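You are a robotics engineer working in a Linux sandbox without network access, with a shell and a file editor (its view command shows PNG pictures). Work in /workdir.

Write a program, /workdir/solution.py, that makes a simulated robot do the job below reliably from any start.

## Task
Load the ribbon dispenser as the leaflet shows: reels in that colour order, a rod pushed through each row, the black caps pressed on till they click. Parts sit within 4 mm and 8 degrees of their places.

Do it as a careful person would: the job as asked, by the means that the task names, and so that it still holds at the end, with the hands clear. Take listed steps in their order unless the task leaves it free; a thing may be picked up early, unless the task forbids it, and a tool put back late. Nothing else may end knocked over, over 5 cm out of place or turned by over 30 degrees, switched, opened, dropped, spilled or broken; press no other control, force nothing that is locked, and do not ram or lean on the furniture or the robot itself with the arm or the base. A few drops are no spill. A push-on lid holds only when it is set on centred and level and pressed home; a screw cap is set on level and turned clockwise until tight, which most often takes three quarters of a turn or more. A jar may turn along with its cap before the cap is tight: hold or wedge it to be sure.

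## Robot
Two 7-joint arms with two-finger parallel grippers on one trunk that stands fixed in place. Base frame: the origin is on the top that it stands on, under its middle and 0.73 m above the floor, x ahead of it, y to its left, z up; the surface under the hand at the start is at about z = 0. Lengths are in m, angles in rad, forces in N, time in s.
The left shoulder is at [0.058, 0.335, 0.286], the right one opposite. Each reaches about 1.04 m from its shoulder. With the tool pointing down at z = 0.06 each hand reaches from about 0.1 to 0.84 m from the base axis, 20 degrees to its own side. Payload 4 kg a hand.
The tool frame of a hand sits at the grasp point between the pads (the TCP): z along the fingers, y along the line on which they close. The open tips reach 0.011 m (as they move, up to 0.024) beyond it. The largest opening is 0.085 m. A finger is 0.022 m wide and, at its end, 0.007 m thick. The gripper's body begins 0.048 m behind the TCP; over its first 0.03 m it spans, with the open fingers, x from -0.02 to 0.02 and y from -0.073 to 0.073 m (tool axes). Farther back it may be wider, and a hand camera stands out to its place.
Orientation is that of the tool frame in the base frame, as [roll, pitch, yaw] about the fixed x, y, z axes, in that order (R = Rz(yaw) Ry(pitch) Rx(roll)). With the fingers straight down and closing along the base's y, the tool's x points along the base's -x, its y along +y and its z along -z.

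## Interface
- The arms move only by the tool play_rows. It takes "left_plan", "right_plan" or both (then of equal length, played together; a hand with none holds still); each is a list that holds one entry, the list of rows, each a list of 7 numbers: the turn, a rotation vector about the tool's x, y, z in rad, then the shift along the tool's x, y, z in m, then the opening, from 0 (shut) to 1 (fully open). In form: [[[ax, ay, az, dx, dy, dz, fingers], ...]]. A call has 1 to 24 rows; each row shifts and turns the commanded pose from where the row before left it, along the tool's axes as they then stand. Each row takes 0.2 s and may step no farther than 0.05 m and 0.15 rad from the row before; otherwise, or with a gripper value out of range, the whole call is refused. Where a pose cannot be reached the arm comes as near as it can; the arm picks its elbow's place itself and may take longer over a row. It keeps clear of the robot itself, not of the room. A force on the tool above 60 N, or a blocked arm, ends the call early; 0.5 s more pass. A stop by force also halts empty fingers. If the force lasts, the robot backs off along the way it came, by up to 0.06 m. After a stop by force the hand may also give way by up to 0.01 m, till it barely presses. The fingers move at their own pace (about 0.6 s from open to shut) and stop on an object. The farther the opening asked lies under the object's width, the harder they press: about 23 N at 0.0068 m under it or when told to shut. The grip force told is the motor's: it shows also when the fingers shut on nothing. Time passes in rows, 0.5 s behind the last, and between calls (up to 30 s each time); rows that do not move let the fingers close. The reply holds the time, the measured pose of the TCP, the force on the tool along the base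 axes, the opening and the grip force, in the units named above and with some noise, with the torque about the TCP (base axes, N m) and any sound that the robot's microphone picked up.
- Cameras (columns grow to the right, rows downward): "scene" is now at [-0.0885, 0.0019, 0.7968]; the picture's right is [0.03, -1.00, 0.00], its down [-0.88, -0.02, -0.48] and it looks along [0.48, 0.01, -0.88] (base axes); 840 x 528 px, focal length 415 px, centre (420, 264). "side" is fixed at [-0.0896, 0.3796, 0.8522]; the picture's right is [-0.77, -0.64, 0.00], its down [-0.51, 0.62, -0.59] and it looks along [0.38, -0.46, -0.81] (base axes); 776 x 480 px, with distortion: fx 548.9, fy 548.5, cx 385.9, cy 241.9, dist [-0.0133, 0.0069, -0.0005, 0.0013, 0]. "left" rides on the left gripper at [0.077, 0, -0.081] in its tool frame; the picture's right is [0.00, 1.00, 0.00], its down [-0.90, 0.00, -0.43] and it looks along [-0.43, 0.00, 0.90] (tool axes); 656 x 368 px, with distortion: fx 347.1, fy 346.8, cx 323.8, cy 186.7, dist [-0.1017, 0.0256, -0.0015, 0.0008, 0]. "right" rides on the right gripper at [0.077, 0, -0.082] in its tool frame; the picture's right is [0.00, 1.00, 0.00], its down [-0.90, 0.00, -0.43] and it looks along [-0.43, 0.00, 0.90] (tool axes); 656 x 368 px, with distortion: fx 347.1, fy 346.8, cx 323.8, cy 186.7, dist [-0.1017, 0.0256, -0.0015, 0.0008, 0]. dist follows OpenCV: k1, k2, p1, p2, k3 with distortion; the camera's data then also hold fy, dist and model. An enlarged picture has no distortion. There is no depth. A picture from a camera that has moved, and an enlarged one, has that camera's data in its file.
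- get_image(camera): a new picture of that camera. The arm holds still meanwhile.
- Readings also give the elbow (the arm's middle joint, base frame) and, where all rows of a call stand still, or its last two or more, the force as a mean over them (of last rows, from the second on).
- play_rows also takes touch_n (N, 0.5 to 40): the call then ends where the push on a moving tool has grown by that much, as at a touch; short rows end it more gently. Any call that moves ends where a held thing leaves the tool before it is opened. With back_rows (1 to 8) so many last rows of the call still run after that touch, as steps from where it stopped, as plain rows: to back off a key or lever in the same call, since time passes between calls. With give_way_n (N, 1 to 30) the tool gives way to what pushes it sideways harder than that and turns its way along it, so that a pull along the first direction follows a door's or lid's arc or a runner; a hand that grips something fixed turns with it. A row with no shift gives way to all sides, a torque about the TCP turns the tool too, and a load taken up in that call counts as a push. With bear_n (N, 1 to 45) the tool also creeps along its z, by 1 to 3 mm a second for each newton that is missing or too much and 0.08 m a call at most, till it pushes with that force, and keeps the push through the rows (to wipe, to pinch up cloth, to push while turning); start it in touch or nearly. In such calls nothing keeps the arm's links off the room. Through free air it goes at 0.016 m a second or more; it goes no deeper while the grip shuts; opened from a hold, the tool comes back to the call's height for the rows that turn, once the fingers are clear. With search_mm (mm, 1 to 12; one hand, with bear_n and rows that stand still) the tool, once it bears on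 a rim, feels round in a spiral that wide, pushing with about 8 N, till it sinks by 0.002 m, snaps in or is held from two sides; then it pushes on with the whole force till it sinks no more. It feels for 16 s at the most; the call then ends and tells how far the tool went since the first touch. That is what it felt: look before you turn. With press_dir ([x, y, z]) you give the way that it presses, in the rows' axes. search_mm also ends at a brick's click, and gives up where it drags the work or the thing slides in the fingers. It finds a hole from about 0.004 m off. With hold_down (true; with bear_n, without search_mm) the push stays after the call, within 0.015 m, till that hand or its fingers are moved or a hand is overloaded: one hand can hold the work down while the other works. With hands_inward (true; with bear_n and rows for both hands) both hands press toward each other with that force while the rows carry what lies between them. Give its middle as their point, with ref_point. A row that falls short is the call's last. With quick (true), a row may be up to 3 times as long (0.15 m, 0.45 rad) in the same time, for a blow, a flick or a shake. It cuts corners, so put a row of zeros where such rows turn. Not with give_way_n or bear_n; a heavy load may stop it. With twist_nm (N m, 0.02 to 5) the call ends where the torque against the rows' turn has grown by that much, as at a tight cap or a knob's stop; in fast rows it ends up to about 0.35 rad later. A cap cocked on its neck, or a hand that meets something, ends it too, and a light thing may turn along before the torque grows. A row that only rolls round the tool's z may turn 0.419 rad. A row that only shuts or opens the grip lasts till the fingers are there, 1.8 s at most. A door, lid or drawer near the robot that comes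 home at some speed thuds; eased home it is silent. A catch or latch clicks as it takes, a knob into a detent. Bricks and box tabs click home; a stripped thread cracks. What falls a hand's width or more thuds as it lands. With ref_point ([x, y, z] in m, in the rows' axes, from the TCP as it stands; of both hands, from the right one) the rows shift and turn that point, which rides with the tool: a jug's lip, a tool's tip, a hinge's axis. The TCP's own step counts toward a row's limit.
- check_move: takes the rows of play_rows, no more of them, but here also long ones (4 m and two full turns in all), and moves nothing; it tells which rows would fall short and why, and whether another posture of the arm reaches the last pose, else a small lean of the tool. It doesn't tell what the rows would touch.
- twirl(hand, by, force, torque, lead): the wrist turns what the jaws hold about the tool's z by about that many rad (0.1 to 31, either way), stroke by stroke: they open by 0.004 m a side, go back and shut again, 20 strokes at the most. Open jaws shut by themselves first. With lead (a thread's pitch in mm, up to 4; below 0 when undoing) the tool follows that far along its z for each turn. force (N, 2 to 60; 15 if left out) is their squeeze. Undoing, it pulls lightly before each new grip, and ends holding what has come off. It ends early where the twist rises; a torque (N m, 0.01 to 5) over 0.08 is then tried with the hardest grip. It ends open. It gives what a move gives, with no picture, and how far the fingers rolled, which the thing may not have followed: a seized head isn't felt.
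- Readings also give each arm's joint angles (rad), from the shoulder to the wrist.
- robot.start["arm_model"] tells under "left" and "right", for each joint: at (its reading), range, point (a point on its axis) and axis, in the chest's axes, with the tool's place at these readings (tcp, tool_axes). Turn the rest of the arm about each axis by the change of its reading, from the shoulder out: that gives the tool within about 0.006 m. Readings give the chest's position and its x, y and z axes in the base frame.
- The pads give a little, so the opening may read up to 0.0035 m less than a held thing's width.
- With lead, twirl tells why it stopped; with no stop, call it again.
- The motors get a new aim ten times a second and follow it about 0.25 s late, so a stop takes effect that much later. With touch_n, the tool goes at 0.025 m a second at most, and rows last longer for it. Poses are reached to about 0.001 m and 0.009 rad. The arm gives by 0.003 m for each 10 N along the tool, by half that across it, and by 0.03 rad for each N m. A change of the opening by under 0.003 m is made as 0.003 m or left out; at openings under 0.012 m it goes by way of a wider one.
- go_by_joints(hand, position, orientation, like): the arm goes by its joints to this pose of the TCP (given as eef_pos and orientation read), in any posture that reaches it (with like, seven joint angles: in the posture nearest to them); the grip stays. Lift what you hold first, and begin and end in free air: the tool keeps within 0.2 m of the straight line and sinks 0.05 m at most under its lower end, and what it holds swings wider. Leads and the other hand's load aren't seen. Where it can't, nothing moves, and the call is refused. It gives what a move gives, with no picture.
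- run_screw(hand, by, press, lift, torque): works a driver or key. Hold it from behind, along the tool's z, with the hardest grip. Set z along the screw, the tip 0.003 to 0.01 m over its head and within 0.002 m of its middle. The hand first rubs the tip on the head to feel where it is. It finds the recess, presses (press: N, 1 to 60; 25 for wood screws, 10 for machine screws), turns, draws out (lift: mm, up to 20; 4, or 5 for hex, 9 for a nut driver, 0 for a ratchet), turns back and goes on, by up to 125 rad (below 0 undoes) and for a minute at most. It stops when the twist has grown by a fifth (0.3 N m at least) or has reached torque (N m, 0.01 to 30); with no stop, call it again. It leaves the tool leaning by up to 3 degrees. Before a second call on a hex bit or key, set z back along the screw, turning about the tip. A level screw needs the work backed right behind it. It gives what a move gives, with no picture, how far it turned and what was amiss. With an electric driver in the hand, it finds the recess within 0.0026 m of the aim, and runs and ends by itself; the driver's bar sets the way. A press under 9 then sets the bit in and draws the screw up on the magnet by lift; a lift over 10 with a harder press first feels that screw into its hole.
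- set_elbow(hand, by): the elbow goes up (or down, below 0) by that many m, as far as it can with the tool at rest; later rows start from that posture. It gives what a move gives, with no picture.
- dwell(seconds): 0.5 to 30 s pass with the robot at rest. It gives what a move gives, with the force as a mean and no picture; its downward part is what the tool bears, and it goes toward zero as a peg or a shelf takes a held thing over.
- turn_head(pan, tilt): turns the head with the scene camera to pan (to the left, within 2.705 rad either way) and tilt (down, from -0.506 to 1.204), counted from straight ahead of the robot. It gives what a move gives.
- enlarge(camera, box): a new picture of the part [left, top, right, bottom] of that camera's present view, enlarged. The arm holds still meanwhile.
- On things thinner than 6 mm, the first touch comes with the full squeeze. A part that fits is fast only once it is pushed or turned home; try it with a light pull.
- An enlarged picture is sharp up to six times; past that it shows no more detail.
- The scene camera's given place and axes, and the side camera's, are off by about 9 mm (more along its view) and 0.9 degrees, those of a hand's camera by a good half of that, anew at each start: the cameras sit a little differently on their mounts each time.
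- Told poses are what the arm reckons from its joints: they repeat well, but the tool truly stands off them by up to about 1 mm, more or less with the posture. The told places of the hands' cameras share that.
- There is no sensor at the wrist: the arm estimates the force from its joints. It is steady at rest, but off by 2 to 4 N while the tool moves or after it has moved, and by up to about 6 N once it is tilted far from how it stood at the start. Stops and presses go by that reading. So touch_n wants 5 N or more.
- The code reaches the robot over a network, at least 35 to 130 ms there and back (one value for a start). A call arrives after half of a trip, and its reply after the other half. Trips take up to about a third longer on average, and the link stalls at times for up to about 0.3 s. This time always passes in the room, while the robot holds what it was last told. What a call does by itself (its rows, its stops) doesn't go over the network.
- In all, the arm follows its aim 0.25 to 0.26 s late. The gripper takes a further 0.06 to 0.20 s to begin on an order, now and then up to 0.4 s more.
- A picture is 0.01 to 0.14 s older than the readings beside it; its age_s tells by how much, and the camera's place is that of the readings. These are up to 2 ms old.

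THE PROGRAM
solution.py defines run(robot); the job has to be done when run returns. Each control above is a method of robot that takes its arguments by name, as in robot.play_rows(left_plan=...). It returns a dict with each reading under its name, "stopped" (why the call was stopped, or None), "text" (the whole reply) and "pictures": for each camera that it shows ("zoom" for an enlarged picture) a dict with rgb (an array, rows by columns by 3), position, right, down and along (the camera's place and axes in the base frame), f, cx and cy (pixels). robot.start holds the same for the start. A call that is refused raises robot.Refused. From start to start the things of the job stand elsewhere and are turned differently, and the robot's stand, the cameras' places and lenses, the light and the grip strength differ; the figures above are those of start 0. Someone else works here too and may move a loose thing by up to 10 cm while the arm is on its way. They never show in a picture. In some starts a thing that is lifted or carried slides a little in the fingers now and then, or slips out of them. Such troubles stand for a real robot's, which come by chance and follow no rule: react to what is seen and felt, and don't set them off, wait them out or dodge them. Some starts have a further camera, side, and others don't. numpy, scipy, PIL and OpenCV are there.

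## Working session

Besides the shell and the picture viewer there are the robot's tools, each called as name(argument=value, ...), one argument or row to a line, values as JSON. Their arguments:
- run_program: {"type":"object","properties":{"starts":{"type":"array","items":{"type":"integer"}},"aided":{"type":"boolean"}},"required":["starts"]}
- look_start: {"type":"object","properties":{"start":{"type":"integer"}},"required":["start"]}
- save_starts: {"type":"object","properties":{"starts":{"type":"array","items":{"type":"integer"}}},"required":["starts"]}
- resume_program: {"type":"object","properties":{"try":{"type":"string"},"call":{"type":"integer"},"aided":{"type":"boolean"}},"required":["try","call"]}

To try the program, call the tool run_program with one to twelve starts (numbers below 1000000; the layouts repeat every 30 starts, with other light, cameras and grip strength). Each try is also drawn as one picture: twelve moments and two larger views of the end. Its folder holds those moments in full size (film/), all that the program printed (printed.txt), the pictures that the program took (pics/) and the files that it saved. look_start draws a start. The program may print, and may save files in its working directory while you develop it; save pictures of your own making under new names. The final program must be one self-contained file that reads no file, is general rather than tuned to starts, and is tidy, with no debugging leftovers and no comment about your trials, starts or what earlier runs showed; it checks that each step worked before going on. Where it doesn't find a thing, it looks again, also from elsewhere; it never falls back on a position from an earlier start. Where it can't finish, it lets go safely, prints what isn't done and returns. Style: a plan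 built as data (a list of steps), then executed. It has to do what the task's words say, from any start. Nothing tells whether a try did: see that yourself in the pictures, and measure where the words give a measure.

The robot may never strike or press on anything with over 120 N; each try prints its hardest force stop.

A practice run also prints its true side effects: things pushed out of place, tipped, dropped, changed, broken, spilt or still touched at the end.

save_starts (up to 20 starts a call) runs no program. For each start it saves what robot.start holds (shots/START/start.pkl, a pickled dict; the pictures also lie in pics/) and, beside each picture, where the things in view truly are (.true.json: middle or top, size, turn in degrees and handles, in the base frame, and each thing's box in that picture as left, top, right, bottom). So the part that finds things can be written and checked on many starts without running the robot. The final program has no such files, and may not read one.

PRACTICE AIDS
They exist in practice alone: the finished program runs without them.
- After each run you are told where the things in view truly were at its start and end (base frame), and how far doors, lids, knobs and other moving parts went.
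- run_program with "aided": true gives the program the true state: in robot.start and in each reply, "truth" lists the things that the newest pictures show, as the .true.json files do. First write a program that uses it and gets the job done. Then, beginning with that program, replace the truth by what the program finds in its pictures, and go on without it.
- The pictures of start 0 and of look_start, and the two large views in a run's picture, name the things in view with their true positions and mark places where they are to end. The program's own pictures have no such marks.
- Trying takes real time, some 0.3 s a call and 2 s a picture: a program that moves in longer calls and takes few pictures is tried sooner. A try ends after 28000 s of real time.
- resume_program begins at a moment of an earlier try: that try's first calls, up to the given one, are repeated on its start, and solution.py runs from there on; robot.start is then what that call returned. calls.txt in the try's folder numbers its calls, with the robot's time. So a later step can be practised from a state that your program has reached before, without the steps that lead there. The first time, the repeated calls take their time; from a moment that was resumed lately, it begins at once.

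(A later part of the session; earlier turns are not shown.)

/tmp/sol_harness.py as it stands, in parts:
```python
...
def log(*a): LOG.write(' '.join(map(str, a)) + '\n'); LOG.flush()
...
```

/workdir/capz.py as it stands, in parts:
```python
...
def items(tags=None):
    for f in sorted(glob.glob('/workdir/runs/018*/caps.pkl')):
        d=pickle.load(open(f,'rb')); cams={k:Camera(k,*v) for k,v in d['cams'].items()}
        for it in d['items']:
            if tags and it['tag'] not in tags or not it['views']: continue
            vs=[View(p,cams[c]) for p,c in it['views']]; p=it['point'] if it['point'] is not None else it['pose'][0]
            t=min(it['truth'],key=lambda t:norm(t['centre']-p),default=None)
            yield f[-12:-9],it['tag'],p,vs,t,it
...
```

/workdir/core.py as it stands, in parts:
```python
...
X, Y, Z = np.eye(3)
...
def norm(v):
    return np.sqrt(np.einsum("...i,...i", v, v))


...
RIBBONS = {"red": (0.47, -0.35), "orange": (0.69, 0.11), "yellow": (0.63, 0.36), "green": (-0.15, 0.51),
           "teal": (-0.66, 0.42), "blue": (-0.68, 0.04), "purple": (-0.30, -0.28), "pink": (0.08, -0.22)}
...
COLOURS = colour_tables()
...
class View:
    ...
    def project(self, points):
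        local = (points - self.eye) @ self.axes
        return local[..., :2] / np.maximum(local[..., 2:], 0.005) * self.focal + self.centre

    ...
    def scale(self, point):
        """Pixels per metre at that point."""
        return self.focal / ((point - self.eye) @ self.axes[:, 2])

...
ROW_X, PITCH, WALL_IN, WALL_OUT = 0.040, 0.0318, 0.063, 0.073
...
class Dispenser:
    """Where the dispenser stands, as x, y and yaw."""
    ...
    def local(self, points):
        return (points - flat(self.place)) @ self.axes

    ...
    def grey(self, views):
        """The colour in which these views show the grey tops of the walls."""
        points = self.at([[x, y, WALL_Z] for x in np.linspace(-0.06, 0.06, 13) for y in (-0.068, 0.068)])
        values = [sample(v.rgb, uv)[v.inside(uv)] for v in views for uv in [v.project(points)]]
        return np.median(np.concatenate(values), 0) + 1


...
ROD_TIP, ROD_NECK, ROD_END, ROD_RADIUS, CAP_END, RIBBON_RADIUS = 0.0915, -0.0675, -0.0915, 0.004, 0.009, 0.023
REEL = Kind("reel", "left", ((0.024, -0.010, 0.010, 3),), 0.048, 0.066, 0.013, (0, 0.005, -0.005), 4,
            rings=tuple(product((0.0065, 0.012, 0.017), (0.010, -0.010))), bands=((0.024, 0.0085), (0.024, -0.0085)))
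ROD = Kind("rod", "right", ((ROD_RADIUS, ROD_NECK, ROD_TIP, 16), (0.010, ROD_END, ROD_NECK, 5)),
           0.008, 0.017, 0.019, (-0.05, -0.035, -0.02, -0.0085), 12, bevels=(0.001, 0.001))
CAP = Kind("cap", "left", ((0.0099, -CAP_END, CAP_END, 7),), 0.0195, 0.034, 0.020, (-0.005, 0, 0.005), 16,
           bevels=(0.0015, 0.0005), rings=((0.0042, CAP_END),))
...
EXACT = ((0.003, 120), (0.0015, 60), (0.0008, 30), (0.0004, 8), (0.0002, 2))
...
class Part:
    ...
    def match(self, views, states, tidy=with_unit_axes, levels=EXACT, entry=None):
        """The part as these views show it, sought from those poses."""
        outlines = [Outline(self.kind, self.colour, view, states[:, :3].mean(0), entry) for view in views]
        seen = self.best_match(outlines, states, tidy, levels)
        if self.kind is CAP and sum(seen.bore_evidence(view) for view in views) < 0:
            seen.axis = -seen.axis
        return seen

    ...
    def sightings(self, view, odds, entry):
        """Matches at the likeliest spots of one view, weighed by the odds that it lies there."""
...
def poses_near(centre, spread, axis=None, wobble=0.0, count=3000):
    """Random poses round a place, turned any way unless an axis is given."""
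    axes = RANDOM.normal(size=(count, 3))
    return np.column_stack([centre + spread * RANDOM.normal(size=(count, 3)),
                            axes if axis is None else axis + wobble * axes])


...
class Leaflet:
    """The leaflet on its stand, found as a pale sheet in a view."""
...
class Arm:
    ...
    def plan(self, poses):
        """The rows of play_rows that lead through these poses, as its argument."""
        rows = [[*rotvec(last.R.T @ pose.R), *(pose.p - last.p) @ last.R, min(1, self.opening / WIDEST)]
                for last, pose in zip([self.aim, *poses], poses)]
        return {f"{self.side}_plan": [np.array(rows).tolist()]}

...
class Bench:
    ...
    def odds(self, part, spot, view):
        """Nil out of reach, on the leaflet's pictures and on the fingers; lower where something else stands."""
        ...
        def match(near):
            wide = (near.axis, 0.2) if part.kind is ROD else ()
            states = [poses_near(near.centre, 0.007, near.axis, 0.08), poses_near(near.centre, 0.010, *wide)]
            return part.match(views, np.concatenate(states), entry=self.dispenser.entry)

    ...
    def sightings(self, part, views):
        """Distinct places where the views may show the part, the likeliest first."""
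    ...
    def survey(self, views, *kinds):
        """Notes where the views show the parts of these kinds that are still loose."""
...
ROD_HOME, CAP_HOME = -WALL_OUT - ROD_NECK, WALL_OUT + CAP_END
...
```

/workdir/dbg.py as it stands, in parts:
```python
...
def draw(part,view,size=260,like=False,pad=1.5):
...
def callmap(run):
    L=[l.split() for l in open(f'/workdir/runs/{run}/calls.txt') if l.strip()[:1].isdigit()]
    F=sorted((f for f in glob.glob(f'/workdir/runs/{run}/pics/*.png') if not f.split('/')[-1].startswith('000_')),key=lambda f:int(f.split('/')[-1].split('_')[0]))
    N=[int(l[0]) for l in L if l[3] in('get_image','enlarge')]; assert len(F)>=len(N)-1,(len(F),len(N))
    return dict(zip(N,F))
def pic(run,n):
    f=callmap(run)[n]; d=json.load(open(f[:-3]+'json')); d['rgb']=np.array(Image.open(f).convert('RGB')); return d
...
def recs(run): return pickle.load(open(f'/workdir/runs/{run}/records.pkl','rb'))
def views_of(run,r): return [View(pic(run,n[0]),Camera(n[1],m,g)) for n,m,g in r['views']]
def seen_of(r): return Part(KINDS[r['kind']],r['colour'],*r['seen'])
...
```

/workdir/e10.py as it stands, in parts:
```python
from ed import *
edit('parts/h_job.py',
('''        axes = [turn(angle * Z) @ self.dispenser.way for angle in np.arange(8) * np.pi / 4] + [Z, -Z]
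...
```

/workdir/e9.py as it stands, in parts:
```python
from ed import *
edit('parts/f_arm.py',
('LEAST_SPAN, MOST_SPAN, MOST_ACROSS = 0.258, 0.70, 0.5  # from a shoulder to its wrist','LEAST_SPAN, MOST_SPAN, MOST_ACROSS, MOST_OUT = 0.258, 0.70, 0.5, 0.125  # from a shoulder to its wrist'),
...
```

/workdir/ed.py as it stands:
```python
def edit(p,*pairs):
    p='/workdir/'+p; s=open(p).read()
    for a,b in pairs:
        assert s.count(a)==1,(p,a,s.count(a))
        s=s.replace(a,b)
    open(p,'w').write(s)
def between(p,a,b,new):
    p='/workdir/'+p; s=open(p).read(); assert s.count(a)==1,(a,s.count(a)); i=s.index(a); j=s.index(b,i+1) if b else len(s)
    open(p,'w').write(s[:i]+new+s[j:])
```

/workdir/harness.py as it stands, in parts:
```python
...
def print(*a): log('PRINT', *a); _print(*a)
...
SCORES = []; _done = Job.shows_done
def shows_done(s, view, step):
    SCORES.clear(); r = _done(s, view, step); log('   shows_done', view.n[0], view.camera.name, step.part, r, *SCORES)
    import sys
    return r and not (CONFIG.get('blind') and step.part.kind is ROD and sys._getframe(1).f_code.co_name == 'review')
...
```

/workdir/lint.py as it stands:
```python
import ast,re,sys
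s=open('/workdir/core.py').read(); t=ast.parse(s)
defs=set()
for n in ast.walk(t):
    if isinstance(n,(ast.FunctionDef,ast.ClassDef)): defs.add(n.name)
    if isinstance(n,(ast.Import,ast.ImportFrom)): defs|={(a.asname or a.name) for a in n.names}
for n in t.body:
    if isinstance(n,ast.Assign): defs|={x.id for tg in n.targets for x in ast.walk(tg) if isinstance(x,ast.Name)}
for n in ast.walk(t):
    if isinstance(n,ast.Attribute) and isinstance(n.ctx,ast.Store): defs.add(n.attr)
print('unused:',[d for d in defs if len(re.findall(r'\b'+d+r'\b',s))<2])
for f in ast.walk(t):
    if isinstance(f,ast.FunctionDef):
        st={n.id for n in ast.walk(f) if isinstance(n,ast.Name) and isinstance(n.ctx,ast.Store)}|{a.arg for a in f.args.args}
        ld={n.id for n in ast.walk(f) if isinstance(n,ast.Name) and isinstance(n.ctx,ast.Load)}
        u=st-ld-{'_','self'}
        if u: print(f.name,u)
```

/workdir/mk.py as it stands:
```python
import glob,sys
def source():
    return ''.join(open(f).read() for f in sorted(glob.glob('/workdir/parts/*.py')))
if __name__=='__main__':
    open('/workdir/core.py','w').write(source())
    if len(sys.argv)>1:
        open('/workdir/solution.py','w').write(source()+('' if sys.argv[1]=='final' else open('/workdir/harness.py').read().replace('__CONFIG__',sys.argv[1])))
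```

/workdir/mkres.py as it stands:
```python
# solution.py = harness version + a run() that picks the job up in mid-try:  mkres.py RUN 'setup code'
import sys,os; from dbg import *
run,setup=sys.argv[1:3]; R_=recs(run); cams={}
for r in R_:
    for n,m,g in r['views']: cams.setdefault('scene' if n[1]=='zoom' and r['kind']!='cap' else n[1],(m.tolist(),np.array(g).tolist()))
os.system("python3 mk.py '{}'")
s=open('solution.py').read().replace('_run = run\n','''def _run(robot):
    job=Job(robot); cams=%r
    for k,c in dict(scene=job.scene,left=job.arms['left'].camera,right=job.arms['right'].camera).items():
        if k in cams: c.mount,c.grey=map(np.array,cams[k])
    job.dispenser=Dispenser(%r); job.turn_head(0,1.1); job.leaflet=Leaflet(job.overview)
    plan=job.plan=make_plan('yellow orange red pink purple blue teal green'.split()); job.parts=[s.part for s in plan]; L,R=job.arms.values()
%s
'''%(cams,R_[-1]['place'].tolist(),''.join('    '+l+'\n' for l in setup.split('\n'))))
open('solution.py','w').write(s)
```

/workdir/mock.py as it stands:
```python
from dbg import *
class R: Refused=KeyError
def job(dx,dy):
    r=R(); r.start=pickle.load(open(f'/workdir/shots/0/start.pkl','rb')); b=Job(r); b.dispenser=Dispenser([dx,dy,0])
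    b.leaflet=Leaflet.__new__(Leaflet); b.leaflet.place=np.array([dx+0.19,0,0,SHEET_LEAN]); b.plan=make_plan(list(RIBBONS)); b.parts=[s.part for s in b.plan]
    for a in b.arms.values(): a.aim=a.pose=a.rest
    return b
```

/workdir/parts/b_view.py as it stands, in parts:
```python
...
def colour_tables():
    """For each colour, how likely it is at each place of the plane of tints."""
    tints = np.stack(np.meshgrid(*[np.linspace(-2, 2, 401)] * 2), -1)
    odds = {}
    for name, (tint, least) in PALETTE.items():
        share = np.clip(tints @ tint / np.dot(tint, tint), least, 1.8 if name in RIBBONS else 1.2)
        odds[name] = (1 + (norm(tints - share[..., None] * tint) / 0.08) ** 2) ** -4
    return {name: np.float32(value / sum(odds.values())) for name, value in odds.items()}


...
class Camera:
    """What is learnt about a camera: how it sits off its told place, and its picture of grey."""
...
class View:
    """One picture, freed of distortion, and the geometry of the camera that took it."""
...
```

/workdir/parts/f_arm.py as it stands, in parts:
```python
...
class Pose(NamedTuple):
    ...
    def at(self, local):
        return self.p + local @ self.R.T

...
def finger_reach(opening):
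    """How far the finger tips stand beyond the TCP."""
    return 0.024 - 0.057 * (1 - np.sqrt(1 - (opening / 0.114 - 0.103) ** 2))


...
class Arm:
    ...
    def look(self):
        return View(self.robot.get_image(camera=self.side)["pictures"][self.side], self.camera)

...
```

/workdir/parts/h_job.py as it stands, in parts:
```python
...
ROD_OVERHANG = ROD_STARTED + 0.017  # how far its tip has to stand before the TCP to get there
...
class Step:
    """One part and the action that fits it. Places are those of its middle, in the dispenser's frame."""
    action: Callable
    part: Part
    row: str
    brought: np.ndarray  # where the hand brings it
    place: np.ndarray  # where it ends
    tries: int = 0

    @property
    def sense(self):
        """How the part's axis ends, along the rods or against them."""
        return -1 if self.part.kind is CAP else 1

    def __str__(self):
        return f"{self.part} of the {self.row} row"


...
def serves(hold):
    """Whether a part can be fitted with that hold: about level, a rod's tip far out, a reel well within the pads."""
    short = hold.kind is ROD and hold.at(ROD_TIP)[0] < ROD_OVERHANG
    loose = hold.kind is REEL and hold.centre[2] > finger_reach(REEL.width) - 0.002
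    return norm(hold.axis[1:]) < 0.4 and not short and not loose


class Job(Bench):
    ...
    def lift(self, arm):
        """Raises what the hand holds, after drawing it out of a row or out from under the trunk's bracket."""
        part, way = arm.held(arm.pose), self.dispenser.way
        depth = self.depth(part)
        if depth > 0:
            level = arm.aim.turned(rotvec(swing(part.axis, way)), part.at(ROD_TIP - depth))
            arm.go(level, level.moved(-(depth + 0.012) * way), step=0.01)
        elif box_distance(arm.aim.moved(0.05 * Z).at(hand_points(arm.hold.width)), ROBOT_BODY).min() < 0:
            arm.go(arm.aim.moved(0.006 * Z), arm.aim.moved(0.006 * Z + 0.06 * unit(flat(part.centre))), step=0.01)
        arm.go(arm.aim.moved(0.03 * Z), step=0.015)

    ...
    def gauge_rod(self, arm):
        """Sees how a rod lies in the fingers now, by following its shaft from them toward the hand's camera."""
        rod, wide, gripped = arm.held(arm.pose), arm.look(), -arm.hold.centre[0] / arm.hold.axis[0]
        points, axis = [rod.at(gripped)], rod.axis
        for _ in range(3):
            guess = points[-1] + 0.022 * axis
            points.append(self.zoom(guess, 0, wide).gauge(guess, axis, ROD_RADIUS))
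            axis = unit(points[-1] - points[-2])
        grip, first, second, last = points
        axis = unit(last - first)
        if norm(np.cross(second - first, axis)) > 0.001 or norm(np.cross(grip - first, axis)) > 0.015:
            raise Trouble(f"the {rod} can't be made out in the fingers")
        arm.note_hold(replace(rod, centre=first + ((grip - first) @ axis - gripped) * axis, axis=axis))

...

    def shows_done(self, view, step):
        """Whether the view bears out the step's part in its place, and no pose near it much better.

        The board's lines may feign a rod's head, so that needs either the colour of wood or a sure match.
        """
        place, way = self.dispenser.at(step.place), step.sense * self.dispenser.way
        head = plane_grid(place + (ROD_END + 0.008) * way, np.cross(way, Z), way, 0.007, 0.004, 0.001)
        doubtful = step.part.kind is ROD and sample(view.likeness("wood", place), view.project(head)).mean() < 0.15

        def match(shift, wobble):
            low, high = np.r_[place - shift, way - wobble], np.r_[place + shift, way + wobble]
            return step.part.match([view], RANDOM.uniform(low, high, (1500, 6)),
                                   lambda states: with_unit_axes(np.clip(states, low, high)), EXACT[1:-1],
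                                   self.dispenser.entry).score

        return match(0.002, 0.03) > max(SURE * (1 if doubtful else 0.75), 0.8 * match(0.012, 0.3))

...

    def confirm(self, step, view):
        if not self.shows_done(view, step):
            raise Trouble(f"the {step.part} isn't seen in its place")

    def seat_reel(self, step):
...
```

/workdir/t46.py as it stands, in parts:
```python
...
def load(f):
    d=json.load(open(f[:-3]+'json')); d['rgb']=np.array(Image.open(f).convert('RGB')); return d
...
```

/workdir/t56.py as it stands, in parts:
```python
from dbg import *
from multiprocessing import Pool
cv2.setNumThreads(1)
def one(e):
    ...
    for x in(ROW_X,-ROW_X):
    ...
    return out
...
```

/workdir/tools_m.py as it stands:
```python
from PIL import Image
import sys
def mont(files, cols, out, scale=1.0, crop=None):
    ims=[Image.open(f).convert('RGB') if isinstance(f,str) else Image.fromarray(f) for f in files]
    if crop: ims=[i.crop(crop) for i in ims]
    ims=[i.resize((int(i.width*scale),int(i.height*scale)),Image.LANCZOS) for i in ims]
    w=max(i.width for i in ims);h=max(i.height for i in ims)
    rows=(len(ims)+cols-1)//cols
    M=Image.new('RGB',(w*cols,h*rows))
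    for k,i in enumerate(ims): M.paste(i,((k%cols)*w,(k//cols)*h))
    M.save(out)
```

```bash
cd /workdir && for r in 61002 41000; do awk '/STEP yellow/,/STEP orange/' runs/058_start$r/log.txt | cut -c1-150 | head -9; done; echo; awk '/STEP wood rod of the far row try 1 /,/STEP yellow reel of the far row try 2/' runs/058_start61167/log.txt | cut -c1-210 | head -70
```

```text
STEP yellow reel of the far row try 1 call 39 t 71.7 real 62 cpu 19
   inspect [41, 44] yellow reel score 0.59 at [336.6 192.6  35.5] axis [-0.01, -1.0, 0.0] 
   GRASP yellow reel axis [1.0, 0.0, -0.0] tilt 0.00 room 11.7
   feel left 47 calls 1 True [-0.   0.1 -0.2] F [-0.2  0.8 -2.2] w 66.4
   fit [50] scene 0.69 [284.6 -19.1  -5.6] 
   check_hold [53] yellow reel score 0.59 at [324.4 -66.8  97.3] axis [-0.0, -1.0, 0.01] 
   feel left 55 calls 1 True [0.6 0.3 1.4] F [ 1.9 -0.7  0.8] w 48.1
   shows_done 58 left yellow reel False 0.39 0.5
PRINT yellow reel of the far row: the yellow reel isn't seen in its place
STEP yellow reel of the far row try 1 call 40 t 73.0 real 56 cpu 20
   inspect [42, 45] yellow reel score 0.63 at [387.6 241.   35.4] axis [-0.0, 1.0, -0.01] 
   GRASP yellow reel axis [-1.0, 0.0, 0.0] tilt 0.01 room 11.3
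   feel left 48 calls 1 True [ 0.3 -0.   0.4] F [-0.8 -0.5  1.7] w 66.5
   fit [51] scene 0.76 [335.8  29.2  -2.1] 
   check_hold [54] yellow reel score 0.57 at [377.1 -18.5  97.3] axis [0.0, 1.0, 0.0] 
   feel left 56 calls 1 True [ 0.4 -0.4  1.6] F [-0.2  0.1  2.3] w 47.5
   shows_done 59 left yellow reel False 0.39 0.49
PRINT yellow reel of the far row: the yellow reel isn't seen in its place

STEP wood rod of the far row try 1 call 201 t 328.5 real 217 cpu 46
   inspect [203, 206] wood rod score 0.57 at [ 203.8 -287.5   29.2] axis [0.0, 1.0, 0.04] 
   GRASP wood rod axis [1.0, 0.0, -0.0] tilt 0.40 room 4.3
   feel right 210 calls 1 True [-0.2  0.2  0.4] F [ 0.3 -0.2 -0.7] w 16.6
   fit [213] scene 0.66 [284.8 -70.8  -0.3] 
   gauge 218 hold [50.1  0.  19.6] -0.001 -> [50.1 -0.  21.5] -0.023  tilt 88.9
   TROUBLE call 222 the wood rod slipped out of the fingers goal [ 324.9 -157.3   64.6] off [ 0.2 -7.1  1.8] joints [0.68, 0.46, 0.15, 2.26, -0.11, 0.44, 1.12] [] F [ 1.  -1.5  3.2]
PRINT wood rod of the far row: the wood rod slipped out of the fingers
   call 223 heard None stopped stopped in row 3 (right hand): the held thing left the tool; the commanded pose is now the measured one
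PRINT Once more: the right arm was stopped: stopped in row 3 (right hand): the held thing left the tool; the commanded pose is now the measured one
   fit [227] scene 0.58 [284.8 -70.6  -0.4] 
   shows_done 228 scene yellow reel True 0.58 0.63
   shows_done 228 scene orange reel False 0.36 0.57
   inspect [231, 234] orange reel score 0.55 at [324.5 -85.6  44.8] axis [-0.0, 0.97, 0.23] 
PRINT orange reel of the far row: no longer seen in its place
   shows_done 228 scene red reel False 0.28 0.6
   inspect [236, 239] red reel score 0.56 at [323.9 -52.   46.5] axis [-0.01, 0.95, 0.31] 
PRINT red reel of the far row: no longer seen in its place
   shows_done 228 scene pink reel False 0.22 0.53
   inspect [241, 244] pink reel score 0.51 at [323.3 -21.7  52.3] axis [-0.01, 0.93, -0.38] 
PRINT pink reel of the far row: no longer seen in its place
   shows_done 228 scene purple reel True 0.68 0.69
   shows_done 228 scene blue reel True 0.74 0.74
   shows_done 228 scene teal reel True 0.71 0.73
   shows_done 228 scene green reel True 0.83 0.85
STEP wood rod of the far row try 2 call 247 t 412.2 real 270 cpu 56
   row_match [248] wood rod score 0.49 at [ 325.4 -115.    45.2] axis [0.02, 0.99, 0.11] 
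   inspect [250, 253] wood rod score 0.52 at [ 325.1 -114.5   45. ] axis [-0.01, 0.99, 0.14] 
   GRASP wood rod axis [1.0, 0.0, -0.0] tilt 0.14 room 9.0
   feel right 256 calls 1 True [-0.8  0.6 -0.4] F [ 1.  -0.4  0.3] w 16.6
   fit [261] scene 0.31 [284.5 -70.2  -7.6] 
   fit [261] scene 0.28 [290.4 -77.7  15.4] 
PRINT wood rod of the far row: the rod had stuck, and has been drawn out for a new start
   gauge 266 hold [49.6  0.  18.8] 0.002 -> [48.9 -0.  27.2] 0.140  tilt 98.3
   feel right 268 calls 3 False [ 0.2  0.  18.1] F [ 1.6 -0.2 -0.6] w 7.8
   fit [275] scene 0.29 [285.1 -70.4  -2.3] 
   fit [275] scene 0.22 [293.4 -91.2  10.7] 
   fit [278] scene 0.19 [ 290.2 -139.1  -70.4] 
   fit [278] scene 0.24 [ 312.6 -112.8  -84.7] 
   fit [279] scene 0.20 [ 321.7 -141.   -19.4] 
   fit [279] scene 0.17 [ 343.1 -119.2   19.7] 
   fit [280] scene 0.22 [ 237.8 -140.8  -69.2] 
   fit [280] scene 0.23 [ 250.6 -118.2  -79.8] 
   fit [283] scene 0.37 [ 295.7 -142.1   69.8] 
   fit [283] scene 0.49 [ 302.8 -102.7   52.8] 
   fit [284] scene 0.17 [ 239.6 -146.5  154. ] 
   fit [284] scene 0.20 [ 237.3 -137.7  178.8] 
   fit [285] scene 0.16 [ 348.6 -137.8  103.7] 
   fit [285] scene 0.19 [ 359.3 -106.4   99.7] 
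   shows_done 286 scene yellow reel False 0.26 0.63
   inspect [289, 293] yellow reel score 0.58 at [ 335.4 -187.5   51.9] axis [-0.0, 1.0, 0.1] 
PRINT yellow reel of the far row: no longer seen in its place
   shows_done 286 scene orange reel False 0.42 0.53
   inspect [295, 298] orange reel score 0.55 at [ 332.8 -155.6   48.4] axis [-0.03, 1.0, -0.03] 
PRINT orange reel of the far row: no longer seen in its place
   shows_done 286 scene red reel False 0.25 0.7
   inspect [300, 303] red reel score 0.65 at [ 330.3 -128.7   55.6] axis [0.03, -0.96, -0.27] 
PRINT red reel of the far row: no longer seen in its place
   shows_done 286 scene pink reel False 0.29 0.56
   inspect [305, 308] pink reel score 0.55 at [329.8 -90.2  54.4] axis [-0.04, 0.91, -0.41] 
PRINT pink reel of the far row: no longer seen in its place
   shows_done 286 scene purple reel True 0.45 0.51
   shows_done 286 scene blue reel False 0.53 0.67
   inspect [310, 313] blue reel score 0.53 at [ 254.2 -157.4   47.1] axis [-0.04, 1.0, -0.01] 
PRINT blue reel of the near row: no longer seen in its place
   shows_done 286 scene teal reel True 0.58 0.7
   shows_done 286 scene green reel True 0.66 0.76
STEP yellow reel of the far row try 2 call 316 t 519.5 real 356 cpu 74
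```

```bash
cd /workdir && cat > t58.py <<'E'
from dbg import *
r='058_start61167'; ims=[cv2.resize(pic(r,n)['rgb'],(656,400)) for n in(228,231,250,253,261,275)]; mont(ims,3,'v.png',0.85)
E
python3 t58.py; sed -n '219,228p;254,262p' runs/058_start61167/calls.txt | tr '\n' ';'
```

```text
219 357.0 s play_rows;220 362.4 s play_rows;221 364.4 s play_rows;222 366.0 s dwell;223 367.0 s play_rows;224 368.2 s play_rows;225 369.1 s play_rows;226 371.8 s play_rows;227 371.9 s enlarge;228 372.1 s enlarge;254 425.3 s play_rows;255 426.1 s play_rows;256 427.9 s play_rows;257 429.4 s play_rows;258 432.4 s play_rows;259 433.8 s play_rows;260 434.8 s play_rows;261 434.9 s enlarge;262 436.0 s play_rows;
```

View /workdir/v.png

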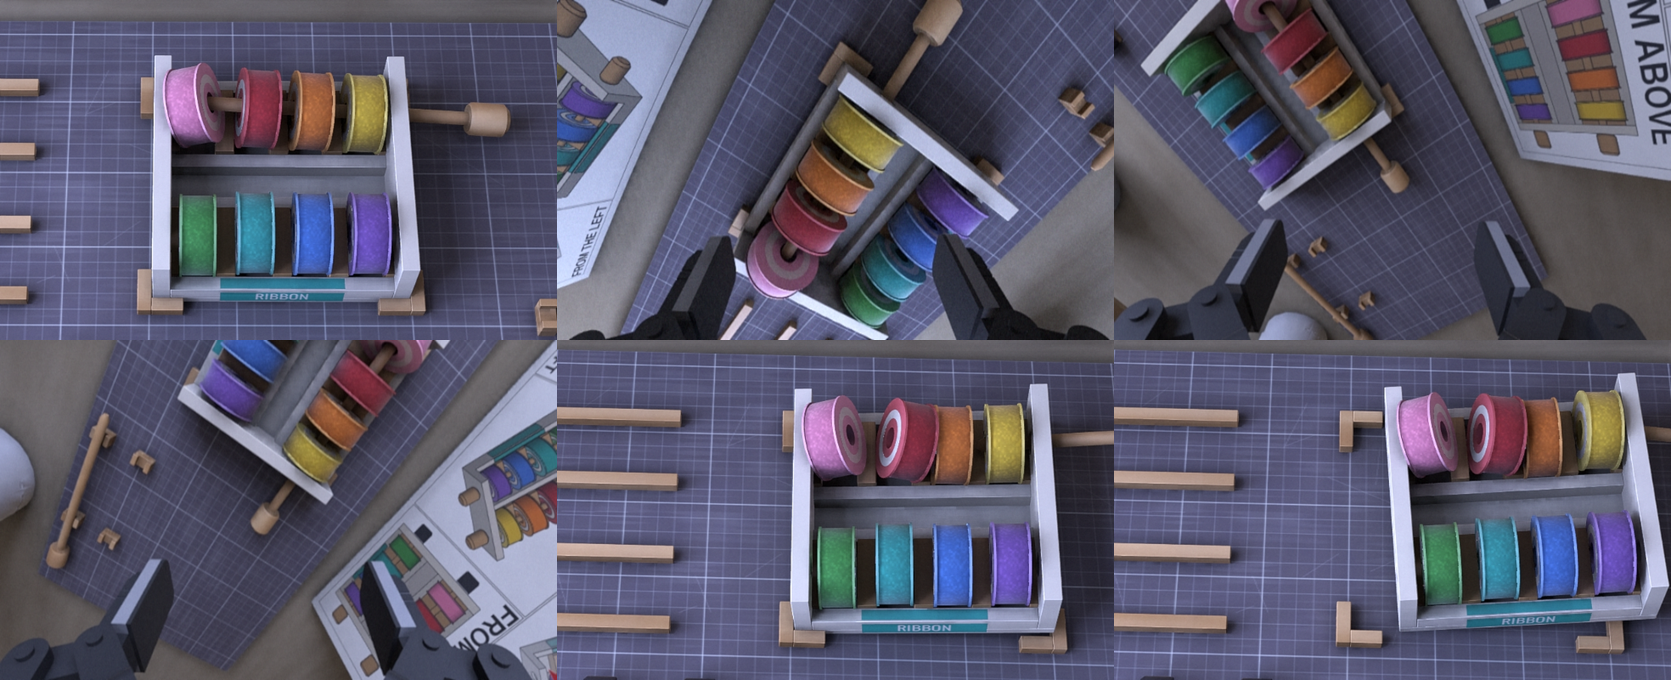

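```bash
cd /workdir && python3 - <<'E'
import re,glob,numpy as np
R=[];H=[]
for f in sorted(glob.glob('runs/0[45]*/log.txt')):
    for l in open(f):
        m=re.match(r'\s+gauge (\d+) hold \[(.*?)\] (\S+) -> \[(.*?)\] (\S+)',l)
        if m:
            a,b=(np.array(m[k].split(),float) for k in(2,4)); g0=a[2]-a[0]*float(m[3]); g1=b[2]-b[0]*float(m[5]); R.append((g1-g0,float(m[5])-float(m[3]),g1))
            if abs(g1-g0)>2.5 or abs(R[-1][1])>0.05: print(f[5:20],m[1],'%.1f -> %.1f'%(g0,g1),'%.3f'%R[-1][1])
R=np.array(R); print(len(R),np.percentile(R[:,0],[0,10,50,90,100]),np.percentile(R[:,2],[0,10,50,90,100]))
E
grep -h "rod slipped\|rod has slid\|cap slipped\|cap has slid" runs/0[345]*/printed.txt | sort | uniq -c; grep -l "rod slipped" runs/0[345]*/printed.txt | tr '\n' ' '; grep -h "GRASP wood" runs/04[246]*/log.txt | awk '{print $(NF-2),$NF}' | sort | uniq -c | sort -k2,2n -k3,3n | awk '{printf "%s:%s(%s) ",$2,$3,$1}' | cut -c1-900
```

```text
045_start21034/ 336 20.5 -> 19.1 -0.072
045_start21166/ 336 18.2 -> 18.0 -0.113
051_start31088/ 273 18.3 -> 18.6 -0.109
051_start31088/ 446 20.1 -> 19.7 -0.074
051_start31088/ 481 18.8 -> 19.0 -0.134
051_start31088/ 499 18.1 -> 17.2 -0.081
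051_start31088/ 518 16.5 -> 15.4 -0.051
051_start31253/ 301 19.9 -> 18.8 -0.097
051_start31253/ 355 19.4 -> 18.9 -0.070
051_start31253/ 390 19.2 -> 18.0 -0.121
051_start31253/ 404 18.0 -> 17.8 -0.066
051_start31253/ 439 19.5 -> 19.0 -0.073
051_start31253/ 448 19.0 -> 18.4 -0.054
051_start31253/ 457 18.4 -> 17.4 -0.107
051_start31253/ 476 17.0 -> 15.3 -0.107
051_start31253/ 573 18.7 -> 19.7 -0.133
051_start31253/ 591 18.4 -> 17.9 -0.076
051_start31253/ 610 17.5 -> 16.2 -0.083
053_start35310/ 357 19.3 -> 16.4 -0.003
053_start35310/ 390 20.6 -> 17.8 -0.002
058_start61167/ 218 19.7 -> 22.7 -0.022
058_start61167/ 266 18.7 -> 20.4 0.138
105 [-2.9494  -1.30584 -0.2012   0.77     3.0022 ] [15.2712  17.44232 19.0012  20.25208 22.6523 ]
      2 Once more: the black cap slipped out of the fingers
     17 black cap of the far row: the black cap slipped out of the fingers
     13 black cap of the near row: the black cap slipped out of the fingers
      9 wood rod of the far row: the wood rod slipped out of the fingers
      7 wood rod of the near row: the wood rod slipped out of the fingers
runs/035_start2/printed.txt runs/035_start201/printed.txt runs/035_start319/printed.txt runs/035_start33/printed.txt runs/038_start250/printed.txt runs/038_start412/printed.txt runs/038_start96/printed.txt runs/039_start250/printed.txt runs/039_start311/printed.txt runs/039_start527/printed.txt runs/053_start35104/printed.txt runs/053_start35207/printed.txt runs/053_start35310/printed.txt runs/053_start35413/printed.txt runs/053_start35516/printed.txt runs/058_start61167/printed.txt 0.04:4.0(1) 0.21:3.0(1) 0.21:3.3(1) 0.21:3.4(2) 0.21:3.5(2) 0.30:1.5(1) 0.30:2.2(1) 0.30:2.6(1) 0.31:2.8(1) 0.31:2.9(2) 0.40:0.6(1) 0.40:0.8(2) 0.40:1.0(2) 0.40:1.1(2) 0.41:1.2(1) 0.41:1.4(1) 0.42:0.4(1) 0.50:0.6(1) 0.50:1.0(2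) 0.51:0.3(1) 0.51:0.4(2) 0.51:0.7(1) 0.51:0.8(2) 0.51:1.3(1) 
```

```bash
cd /workdir && python3 - <<'E'
from ed import *
edit('parts/f_arm.py',("""    @property
    def width(self):
        return 2 *""","""    @property
    def gripped(self):
        \"\"\"The place along its axis where the pads' middles meet its flank.\"\"\"
        return -self.centre[0] / self.axis[0]

    @property
    def width(self):
        return 2 *"""))
edit('parts/h_job.py',("""    \"\"\"Whether a part can be fitted with that hold: about level, a rod's tip far out, a reel well within the pads.\"\"\"
    short = hold.kind is ROD and hold.at(ROD_TIP)[0] < ROD_OVERHANG
    loose = hold.kind is REEL and hold.centre[2] > finger_reach(REEL.width) - 0.002
    return norm(hold.axis[1:]) < 0.4 and not short and not loose
""","""    \"\"\"Whether a part can be fitted with that hold: about level, not at the pads' very ends, a rod's tip far out.\"\"\"
    if norm(hold.axis[1:]) > 0.4:
        return False
    loose = hold.kind is not CAP and hold.at(hold.gripped)[2] > finger_reach(hold.width) - 0.002
    return not loose and (hold.kind is not ROD or hold.at(ROD_TIP)[0] > ROD_OVERHANG)
"""),("arm.look(), -arm.hold.centre[0] / arm.hold.axis[0]","arm.look(), arm.hold.gripped"),("-(depth + 0.012) * way","-(depth + 0.035) * way"))
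E
python3 mk.py; for r in 61002 41000; do grep -h "inspect.*wood\|row_match" runs/058_start$r/log.txt | sed -n '3,9p' | cut -c1-130; done
cat > t59.py <<'E'
from dbg import *
ims=[]
for r in('058_start61002','058_start41000'):
    R=[x for x in recs(r) if x['who']=='inspect' and x['kind']=='rod'][2:4]
    for x in R[:1]:
        s=seen_of(x); V=views_of(r,x); D=Dispenser(x['place']); h=replace(s,kind=CAP,centre=s.at(-0.08))
        for v in V:
            for like in(0,1):
                im=draw(s,v,1400,like); c=(v.project(h.centre)-v.project(s.centre))*700/(s.kind.reach*v.scale(s.centre)*1.1)+700; x0,y0=np.clip(c-200,0,1000).astype(int); ims.append(im[y0:y0+400,x0:x0+400])
mont(ims,4,'v.png',0.8)
E
python3 t59.py
```

```text
   inspect [262, 266] wood rod score 0.36 at [325.4 -26.1  36.2] axis [-0.0, 1.0, -0.05] 
   inspect [268, 272] wood rod score 0.40 at [245.2 -26.2  35. ] axis [0.0, 1.0, -0.06] 
   row_match [276] wood rod score 0.35 at [327.9 -25.2  47.1] axis [0.06, 1.0, 0.08] 
   inspect [279, 283] wood rod score 0.35 at [324.6 -26.   35.7] axis [-0.01, 1.0, -0.06] 
   inspect [291, 294] wood rod score 0.38 at [358.5 216.9  12.9] axis [-0.01, 0.99, 0.11] 
   inspect [299, 302] wood rod score 0.30 at [205.7 -94.9  15.2] axis [0.02, 1.0, -0.05] 
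   inspect [307, 310] wood rod score 0.39 at [311.8 216.6  17.9] axis [0.01, 1.0, 0.06] 
   inspect [265, 269] wood rod score 0.41 at [373.9  21.8  31.1] axis [-0.03, 0.99, -0.12] 
   inspect [271, 275] wood rod score 0.38 at [297.2  23.   35.3] axis [0.01, 1.0, -0.05] 
   row_match [279] wood rod score 0.38 at [300.2  23.6  44.1] axis [0.07, 1.0, 0.03] 
   inspect [282, 286] wood rod score 0.39 at [297.   22.8  35.6] axis [0.01, 1.0, -0.05] 
   inspect [288, 292] wood rod score 0.36 at [292.1  24.2  47.8] axis [-0.05, 0.99, 0.1] 
   inspect [295, 298] wood rod score 0.32 at [297.9  22.4  21.1] axis [0.02, 0.97, -0.22] 
   inspect [306, 309] wood rod score 0.27 at [259.  -44.1  25.6] axis [0.05, 0.99, 0.13] 
```

View /workdir/v.png

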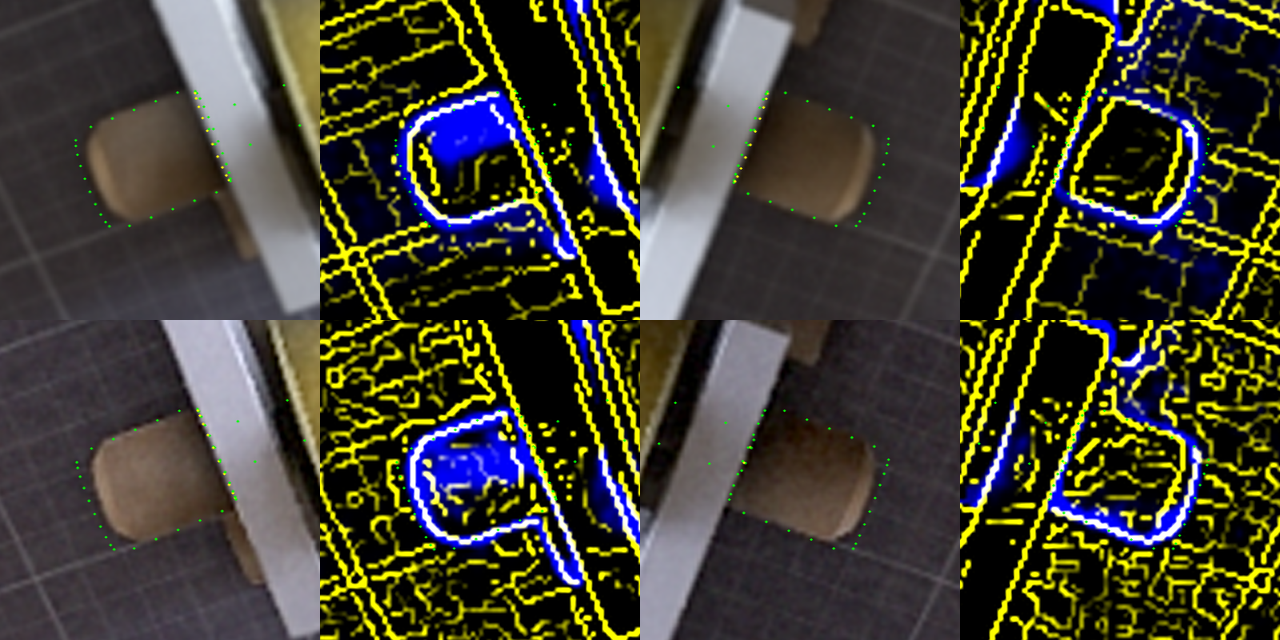

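```bash
cd /workdir && cat > t60.py <<'E'
from dbg import *
import core
from multiprocessing import Pool
cv2.setNumThreads(1)
W0=COLOURS['wood'].copy(); T=np.linspace(-2,2,401)[None]
VAR=[W0,np.float32(W0+COLOURS['orange']*np.clip((0.62-T)/0.08,0,1)),np.float32(W0+COLOURS['orange'])]
def one(a):
    r,x=a; s=seen_of(x); D=Dispenser(x['place']); V=views_of(r,x); out=[]
    for W in VAR:
        COLOURS['wood']=W
        m=s.match(V,np.concatenate([poses_near(s.centre,0.002,s.axis,0.02,500),poses_near(s.centre,0.006,s.axis,0.08,1000)]),levels=EXACT[1:],entry=D.entry); out.append(m.score)
    L=D.local(s.centre); home=abs(abs(L[0])-ROW_X)<0.006 and abs(L[1]-ROD_HOME)<0.006 and L[2]>0.028
    cradle=min(abs(L[0]+0.0825),abs(L[0]+0.124))<0.004 and abs(L[1]+0.218)<0.005
    rail=L[1]>0.18 and L[2]<0.024 and x['seen'][2]<0.45
    return ('home' if home else 'cradle' if cradle else 'rail' if rail else 'true' if x['seen'][2]>0.45 else 'weak'),out
if __name__=='__main__':
    A=[]
    for p in('046','051','052','053','058'):
        for d in sorted(glob.glob(f'runs/{p}_*')):
            r=d[5:]; X=[x for x in recs(r) if x['who']=='inspect' and x['kind']=='rod']; A+=[(r,x) for x in X[:14]]
    R=Pool(2).map(one,A,4)
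    for k in('cradle','true','home','rail','weak'):
        B=np.array([o for c,o in R if c==k]); print(k,len(B),*[np.percentile(B[:,j]*100,[0,10,50,90,100]) for j in range(3)])
E
time OMP_NUM_THREADS=1 timeout 570 python3 t60.py
```

```text
cradle 44 [57.  60.2 62.5 64.1 65. ] [57.4 60.2 62.5 64.1 65.1] [57.4 60.2 62.5 64.1 65. ]
true 26 [48.1 58.4 66.  67.4 68.3] [48.3 59.  66.5 67.6 68.3] [48.3 59.  66.5 67.6 68.3]
home 7 [35.1 35.5 38.1 40.5 40.8] [40.7 41.3 45.5 47.2 47.9] [45.6 46.2 48.4 49.9 50.4]
rail 9 [32.9 33.  37.7 39.  39.8] [33.2 33.2 37.7 39.  39.8] [33.1 33.2 37.7 39.  39.8]
weak 14 [24.2 24.5 28.2 33.3 58.2] [24.3 24.5 28.  35.7 58.2] [24.3 24.6 28.4 36.3 58.3]
real	1m22.874s
user	2m28.326s
sys	0m9.299s
```

```bash
cd /workdir && python3 - <<'E'
from ed import *
edit('parts/b_view.py',("""    \"\"\"For each colour, how likely it is at each place of the plane of tints.\"\"\"
""","""    \"\"\"For each colour, how likely it is at each place of the plane of tints. Wood in warm light looks orange.\"\"\"
"""),("""    return {name: np.float32(value / sum(odds.values())) for name, value in odds.items()}
""","""    tables = {name: np.float32(value / sum(odds.values())) for name, value in odds.items()}
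    return tables | {"wood": tables["wood"] + tables["orange"]}
"""))
E
python3 mk.py; awk 'length>120' parts/*.py; OMP_NUM_THREADS=1 python3 t56.py | head -8
cat > t61.py <<'E'
from mock import *
from multiprocessing import Pool
cv2.setNumThreads(1)
def one(o):
    r=o['run']
    if 'left' not in o: return
    M=callmap(r); N=sorted(M); names={n:f.split('_')[-1][:-4] for n,f in M.items()}
    S=Camera('scene',o['scene'][2].copy()); b=job(0.3,0); D=b.dispenser=Dispenser(o['scene'][1]); b.scene=S; S.grey=D.grey([View(pic(r,o['scene'][3][1]),S)]); b.leaflet=Leaflet(View(pic(r,N[0]),S))
    L=[n for n in N if names[n]=='left']; Zs=[n for n in N if L[4]<n<L[5] and names[n]=='zoom'][-2:]; V=[View(pic(r,n),S) for n in Zs]
    b.survey(V,REEL); F=b.sightings(b.plan[8].part,V)
    good=[s.score for s in F if abs(D.local(s.centre)[1]+0.218)<0.008]; bad=[s.score for s in F if abs(D.local(s.centre)[1]+0.218)>=0.008]
    return r,len(good),min(good[:2] or [0]),max(bad or [0])
if __name__=='__main__':
    R=[x for x in Pool(2).map(one,pickle.load(open('mounts.pkl','rb'))[-40:]) if x]; A=np.array([x[1:] for x in R])
    print(np.bincount(A[:,0].astype(int)),'true',np.percentile(A[:,1]*100,[0,10,50]),'false',np.percentile(A[:,2]*100,[50,90,100]),'margin',np.sort(100*(A[:,1]-A[:,2]))[:6])
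E
time OMP_NUM_THREADS=1 timeout 500 python3 t61.py
```

```text
home 214
   like [ 0.  78.4 78.5 94.  96.8 96.9 97.6] 100.0 [99.9 99.9 99.9 99.9]
   dlike [ 0.  78.4 78.5 86.6 94.  96.1 96.2] 100.0 [99.9 99.9 99.9 99.9]
   dtint [ 0.9 18.3 18.5 19.2 19.3 19.4 19.6] 31.0 [44.  44.2 45.5 46. ]
absent 108
   like [0. 0. 0. 0. 0. 0. 0.] 0.0 [ 1.1  3.   8.5 10.9]
   dlike [-18.5  -1.2  -0.3  -0.2  -0.   -0.   -0. ] 0.0 [0.4 0.5 6.9 9.2]
   dtint [-4.2 -3.3 -1.5 -1.2 -1.2 -1.2 -0.8] 3.0 [ 8.8  9.2 10.3 12.3]
[ 1  1 37] true [ 0.  58.  61.4] false [33.4 35.1 35.7] margin [-33.4  -3.2  23.1  23.2  24.6  25.2]
real	3m36.128s
user	6m34.762s
sys	0m21.931s
```

```bash
cd /workdir && sed -i 's/view.project(head)).mean() < 0.15/view.project(head)).mean() < 0.4/' parts/h_job.py && python3 mk.py && cat > t62.py <<'E'
from dbg import *
ims=[]
for r in('058_start61002','058_start41000'):
    X=[x for x in recs(r) if x['who']=='match' and x['colour']=='yellow'][:2]
    for x in X:
        s=seen_of(x); D=Dispenser(x['place']); print(r,'%.2f'%s.score,D.local(s.centre)*1000,np.round(s.axis,2).tolist()); ims.append(draw(s,views_of(r,x)[0],330))
mont(ims,4,'v.png')
import re
T=[]
for f in glob.glob('runs/04[2-6]*/log.txt')+glob.glob('runs/05*/log.txt'):
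    for l in open(f):
        m=re.match(r'\s+shows_done \d+ left (\w+) reel (\w+) (\S+) (\S+)',l)
        if m: T.append((m[1],float(m[3]),float(m[4])))
for c in RIBBONS:
    A=np.array([t[1:] for t in T if t[0]==c]); print(c,len(A),np.percentile(A[:,0]*100,[0,10,50]),np.percentile(A[:,0]/A[:,1]*100,[0,10,50]))
E
python3 t62.py; grep -c "isn't seen" runs/05[4-7]*/printed.txt | grep -v ":0"
python3 - <<'E'
import pickle
print([o['run'] for o in pickle.load(open('/workdir/mounts.pkl','rb'))[-40:]][:6])
E
```

```text
058_start61002 0.39 [ 41.2 -47.   41.2] [-0.02, 1.0, 0.0]
058_start61002 0.50 [ 43.5 -35.7  30.3] [-0.01, 0.96, 0.27]
058_start41000 0.39 [ 41.3 -49.4  43.7] [-0.0, 1.0, -0.02]
058_start41000 0.49 [ 43.5 -36.6  31.6] [0.07, 0.97, 0.24]
red 27 [48.  49.6 55. ] [ 84.2  96.1 100. ]
orange 28 [46.  48.  51.5] [ 92.3  95.6 100. ]
yellow 27 [36.  37.6 41. ] [75.5 79.1 87. ]
green 30 [35.  45.6 55. ] [66.  84.2 99.2]
teal 28 [39.  46.7 52. ] [ 78.   96.3 100. ]
blue 34 [31.  33.3 56.5] [ 58.5  63.6 100. ]
purple 33 [28. 29. 42.] [58.3 60.7 88.6]
pink 27 [37.  43.6 48. ] [ 82.2  96.1 100. ]
['046_start31220', '046_start31253', '046_start31286', '046_start31319', '053_start35001', '053_start35104']
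```

View /workdir/v.png

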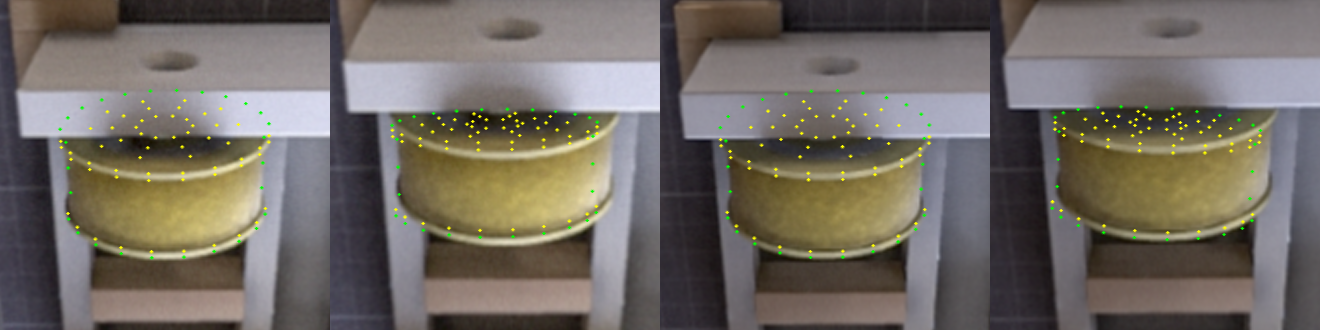

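```bash
cd /workdir && python3 - <<'E'
from ed import *
edit('parts/h_job.py',("def shows_done(self, view, step):","def shows_done(self, view, step, share=0.8):"),("0.75), 0.8 * match(0.012, 0.3))","0.75), share * match(0.012, 0.3))"),
("""    def confirm(self, step, view):
        if not self.shows_done(view, step):
""","""    def confirm(self, step, view):
        \"\"\"A first look at the fitted part, which a wall may partly hide. The reviews are stricter.\"\"\"
        if not self.shows_done(view, step, 0.7):
"""))
edit('harness.py',("def shows_done(s, view, step):\n    SCORES.clear(); r = _done(s, view, step);","def shows_done(s, view, step, *a):\n    SCORES.clear(); r = _done(s, view, step, *a);"))
E
python3 mk.py; python3 lint.py; awk 'length>120' parts/*.py
python3 mkres.py 058_start61167 "job.dispenser=Dispenser([0.2848,-0.0706,0]); D=job.dispenser
for s in plan[:8]: job.note_done(s); s.tries=1
plan[8].tries=1; plan[8].part.centre=D.at([0.04,-0.045,0.042]); plan[8].part.axis=D.way
job.persist(job.review); job.execute(plan); print('Done')"; tail -22 solution.py | cut -c1-160
```

```text
unused: ['run']
    job.dispenser=Dispenser([0.24184660277792303, -0.16312074553427452, 0.8848422412850571]); job.turn_head(0,1.1); job.leaflet=Leaflet(job.overview)
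    plan=job.plan=make_plan('yellow orange red pink purple blue teal green'.split()); job.parts=[s.part for s in plan]; L,R=job.arms.values()
    job.dispenser=Dispenser([0.2848,-0.0706,0]); D=job.dispenser
    for s in plan[:8]: job.note_done(s); s.tries=1
    plan[8].tries=1; plan[8].part.centre=D.at([0.04,-0.045,0.042]); plan[8].part.axis=D.way
    job.persist(job.review); job.execute(plan); print('Done')

def run(robot):
    global SPY, T0, STEP, DROPS, FAULTS
    SPY = Spy(robot); T0 = _time.time(); STEP = None
    DROPS = dict(CONFIG.get('drops', {})); FAULTS = {k: list(v) for k, v in CONFIG.get('faults', {}).items()}
    if CONFIG.get('random'):
        g = np.random.default_rng(int(abs(robot.start['left_eef_pos'][0] * 1e4 + robot.start['pictures']['scene']['rgb'].sum() % 1000)))
        keys = [c + ' far' for c in ('yellow', 'orange', 'red', 'pink')] + [c + ' near' for c in ('purple', 'blue', 'teal', 'green')]
        n = CONFIG['random']
        for k in [*g.choice(keys, n[0], False), *g.choice(['wood far', 'wood near'], n[1], False), *g.choice(['black far', 'black near'], n[2], False)]:
            DROPS[str(k)] = (g.uniform(0.1, 1), g.normal(size=3) * CONFIG.get('spin', 0.15))
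        log('DROPS', DROPS)
    try: _run(SPY)
    except Exception: print(traceback.format_exc()[-900:])
    log('END calls', SPY.n, 't', SPY.t, 'real %.0f' % (_time.time() - T0))
    pickle.dump(RECORDS, open('records.pkl', 'wb'))
```

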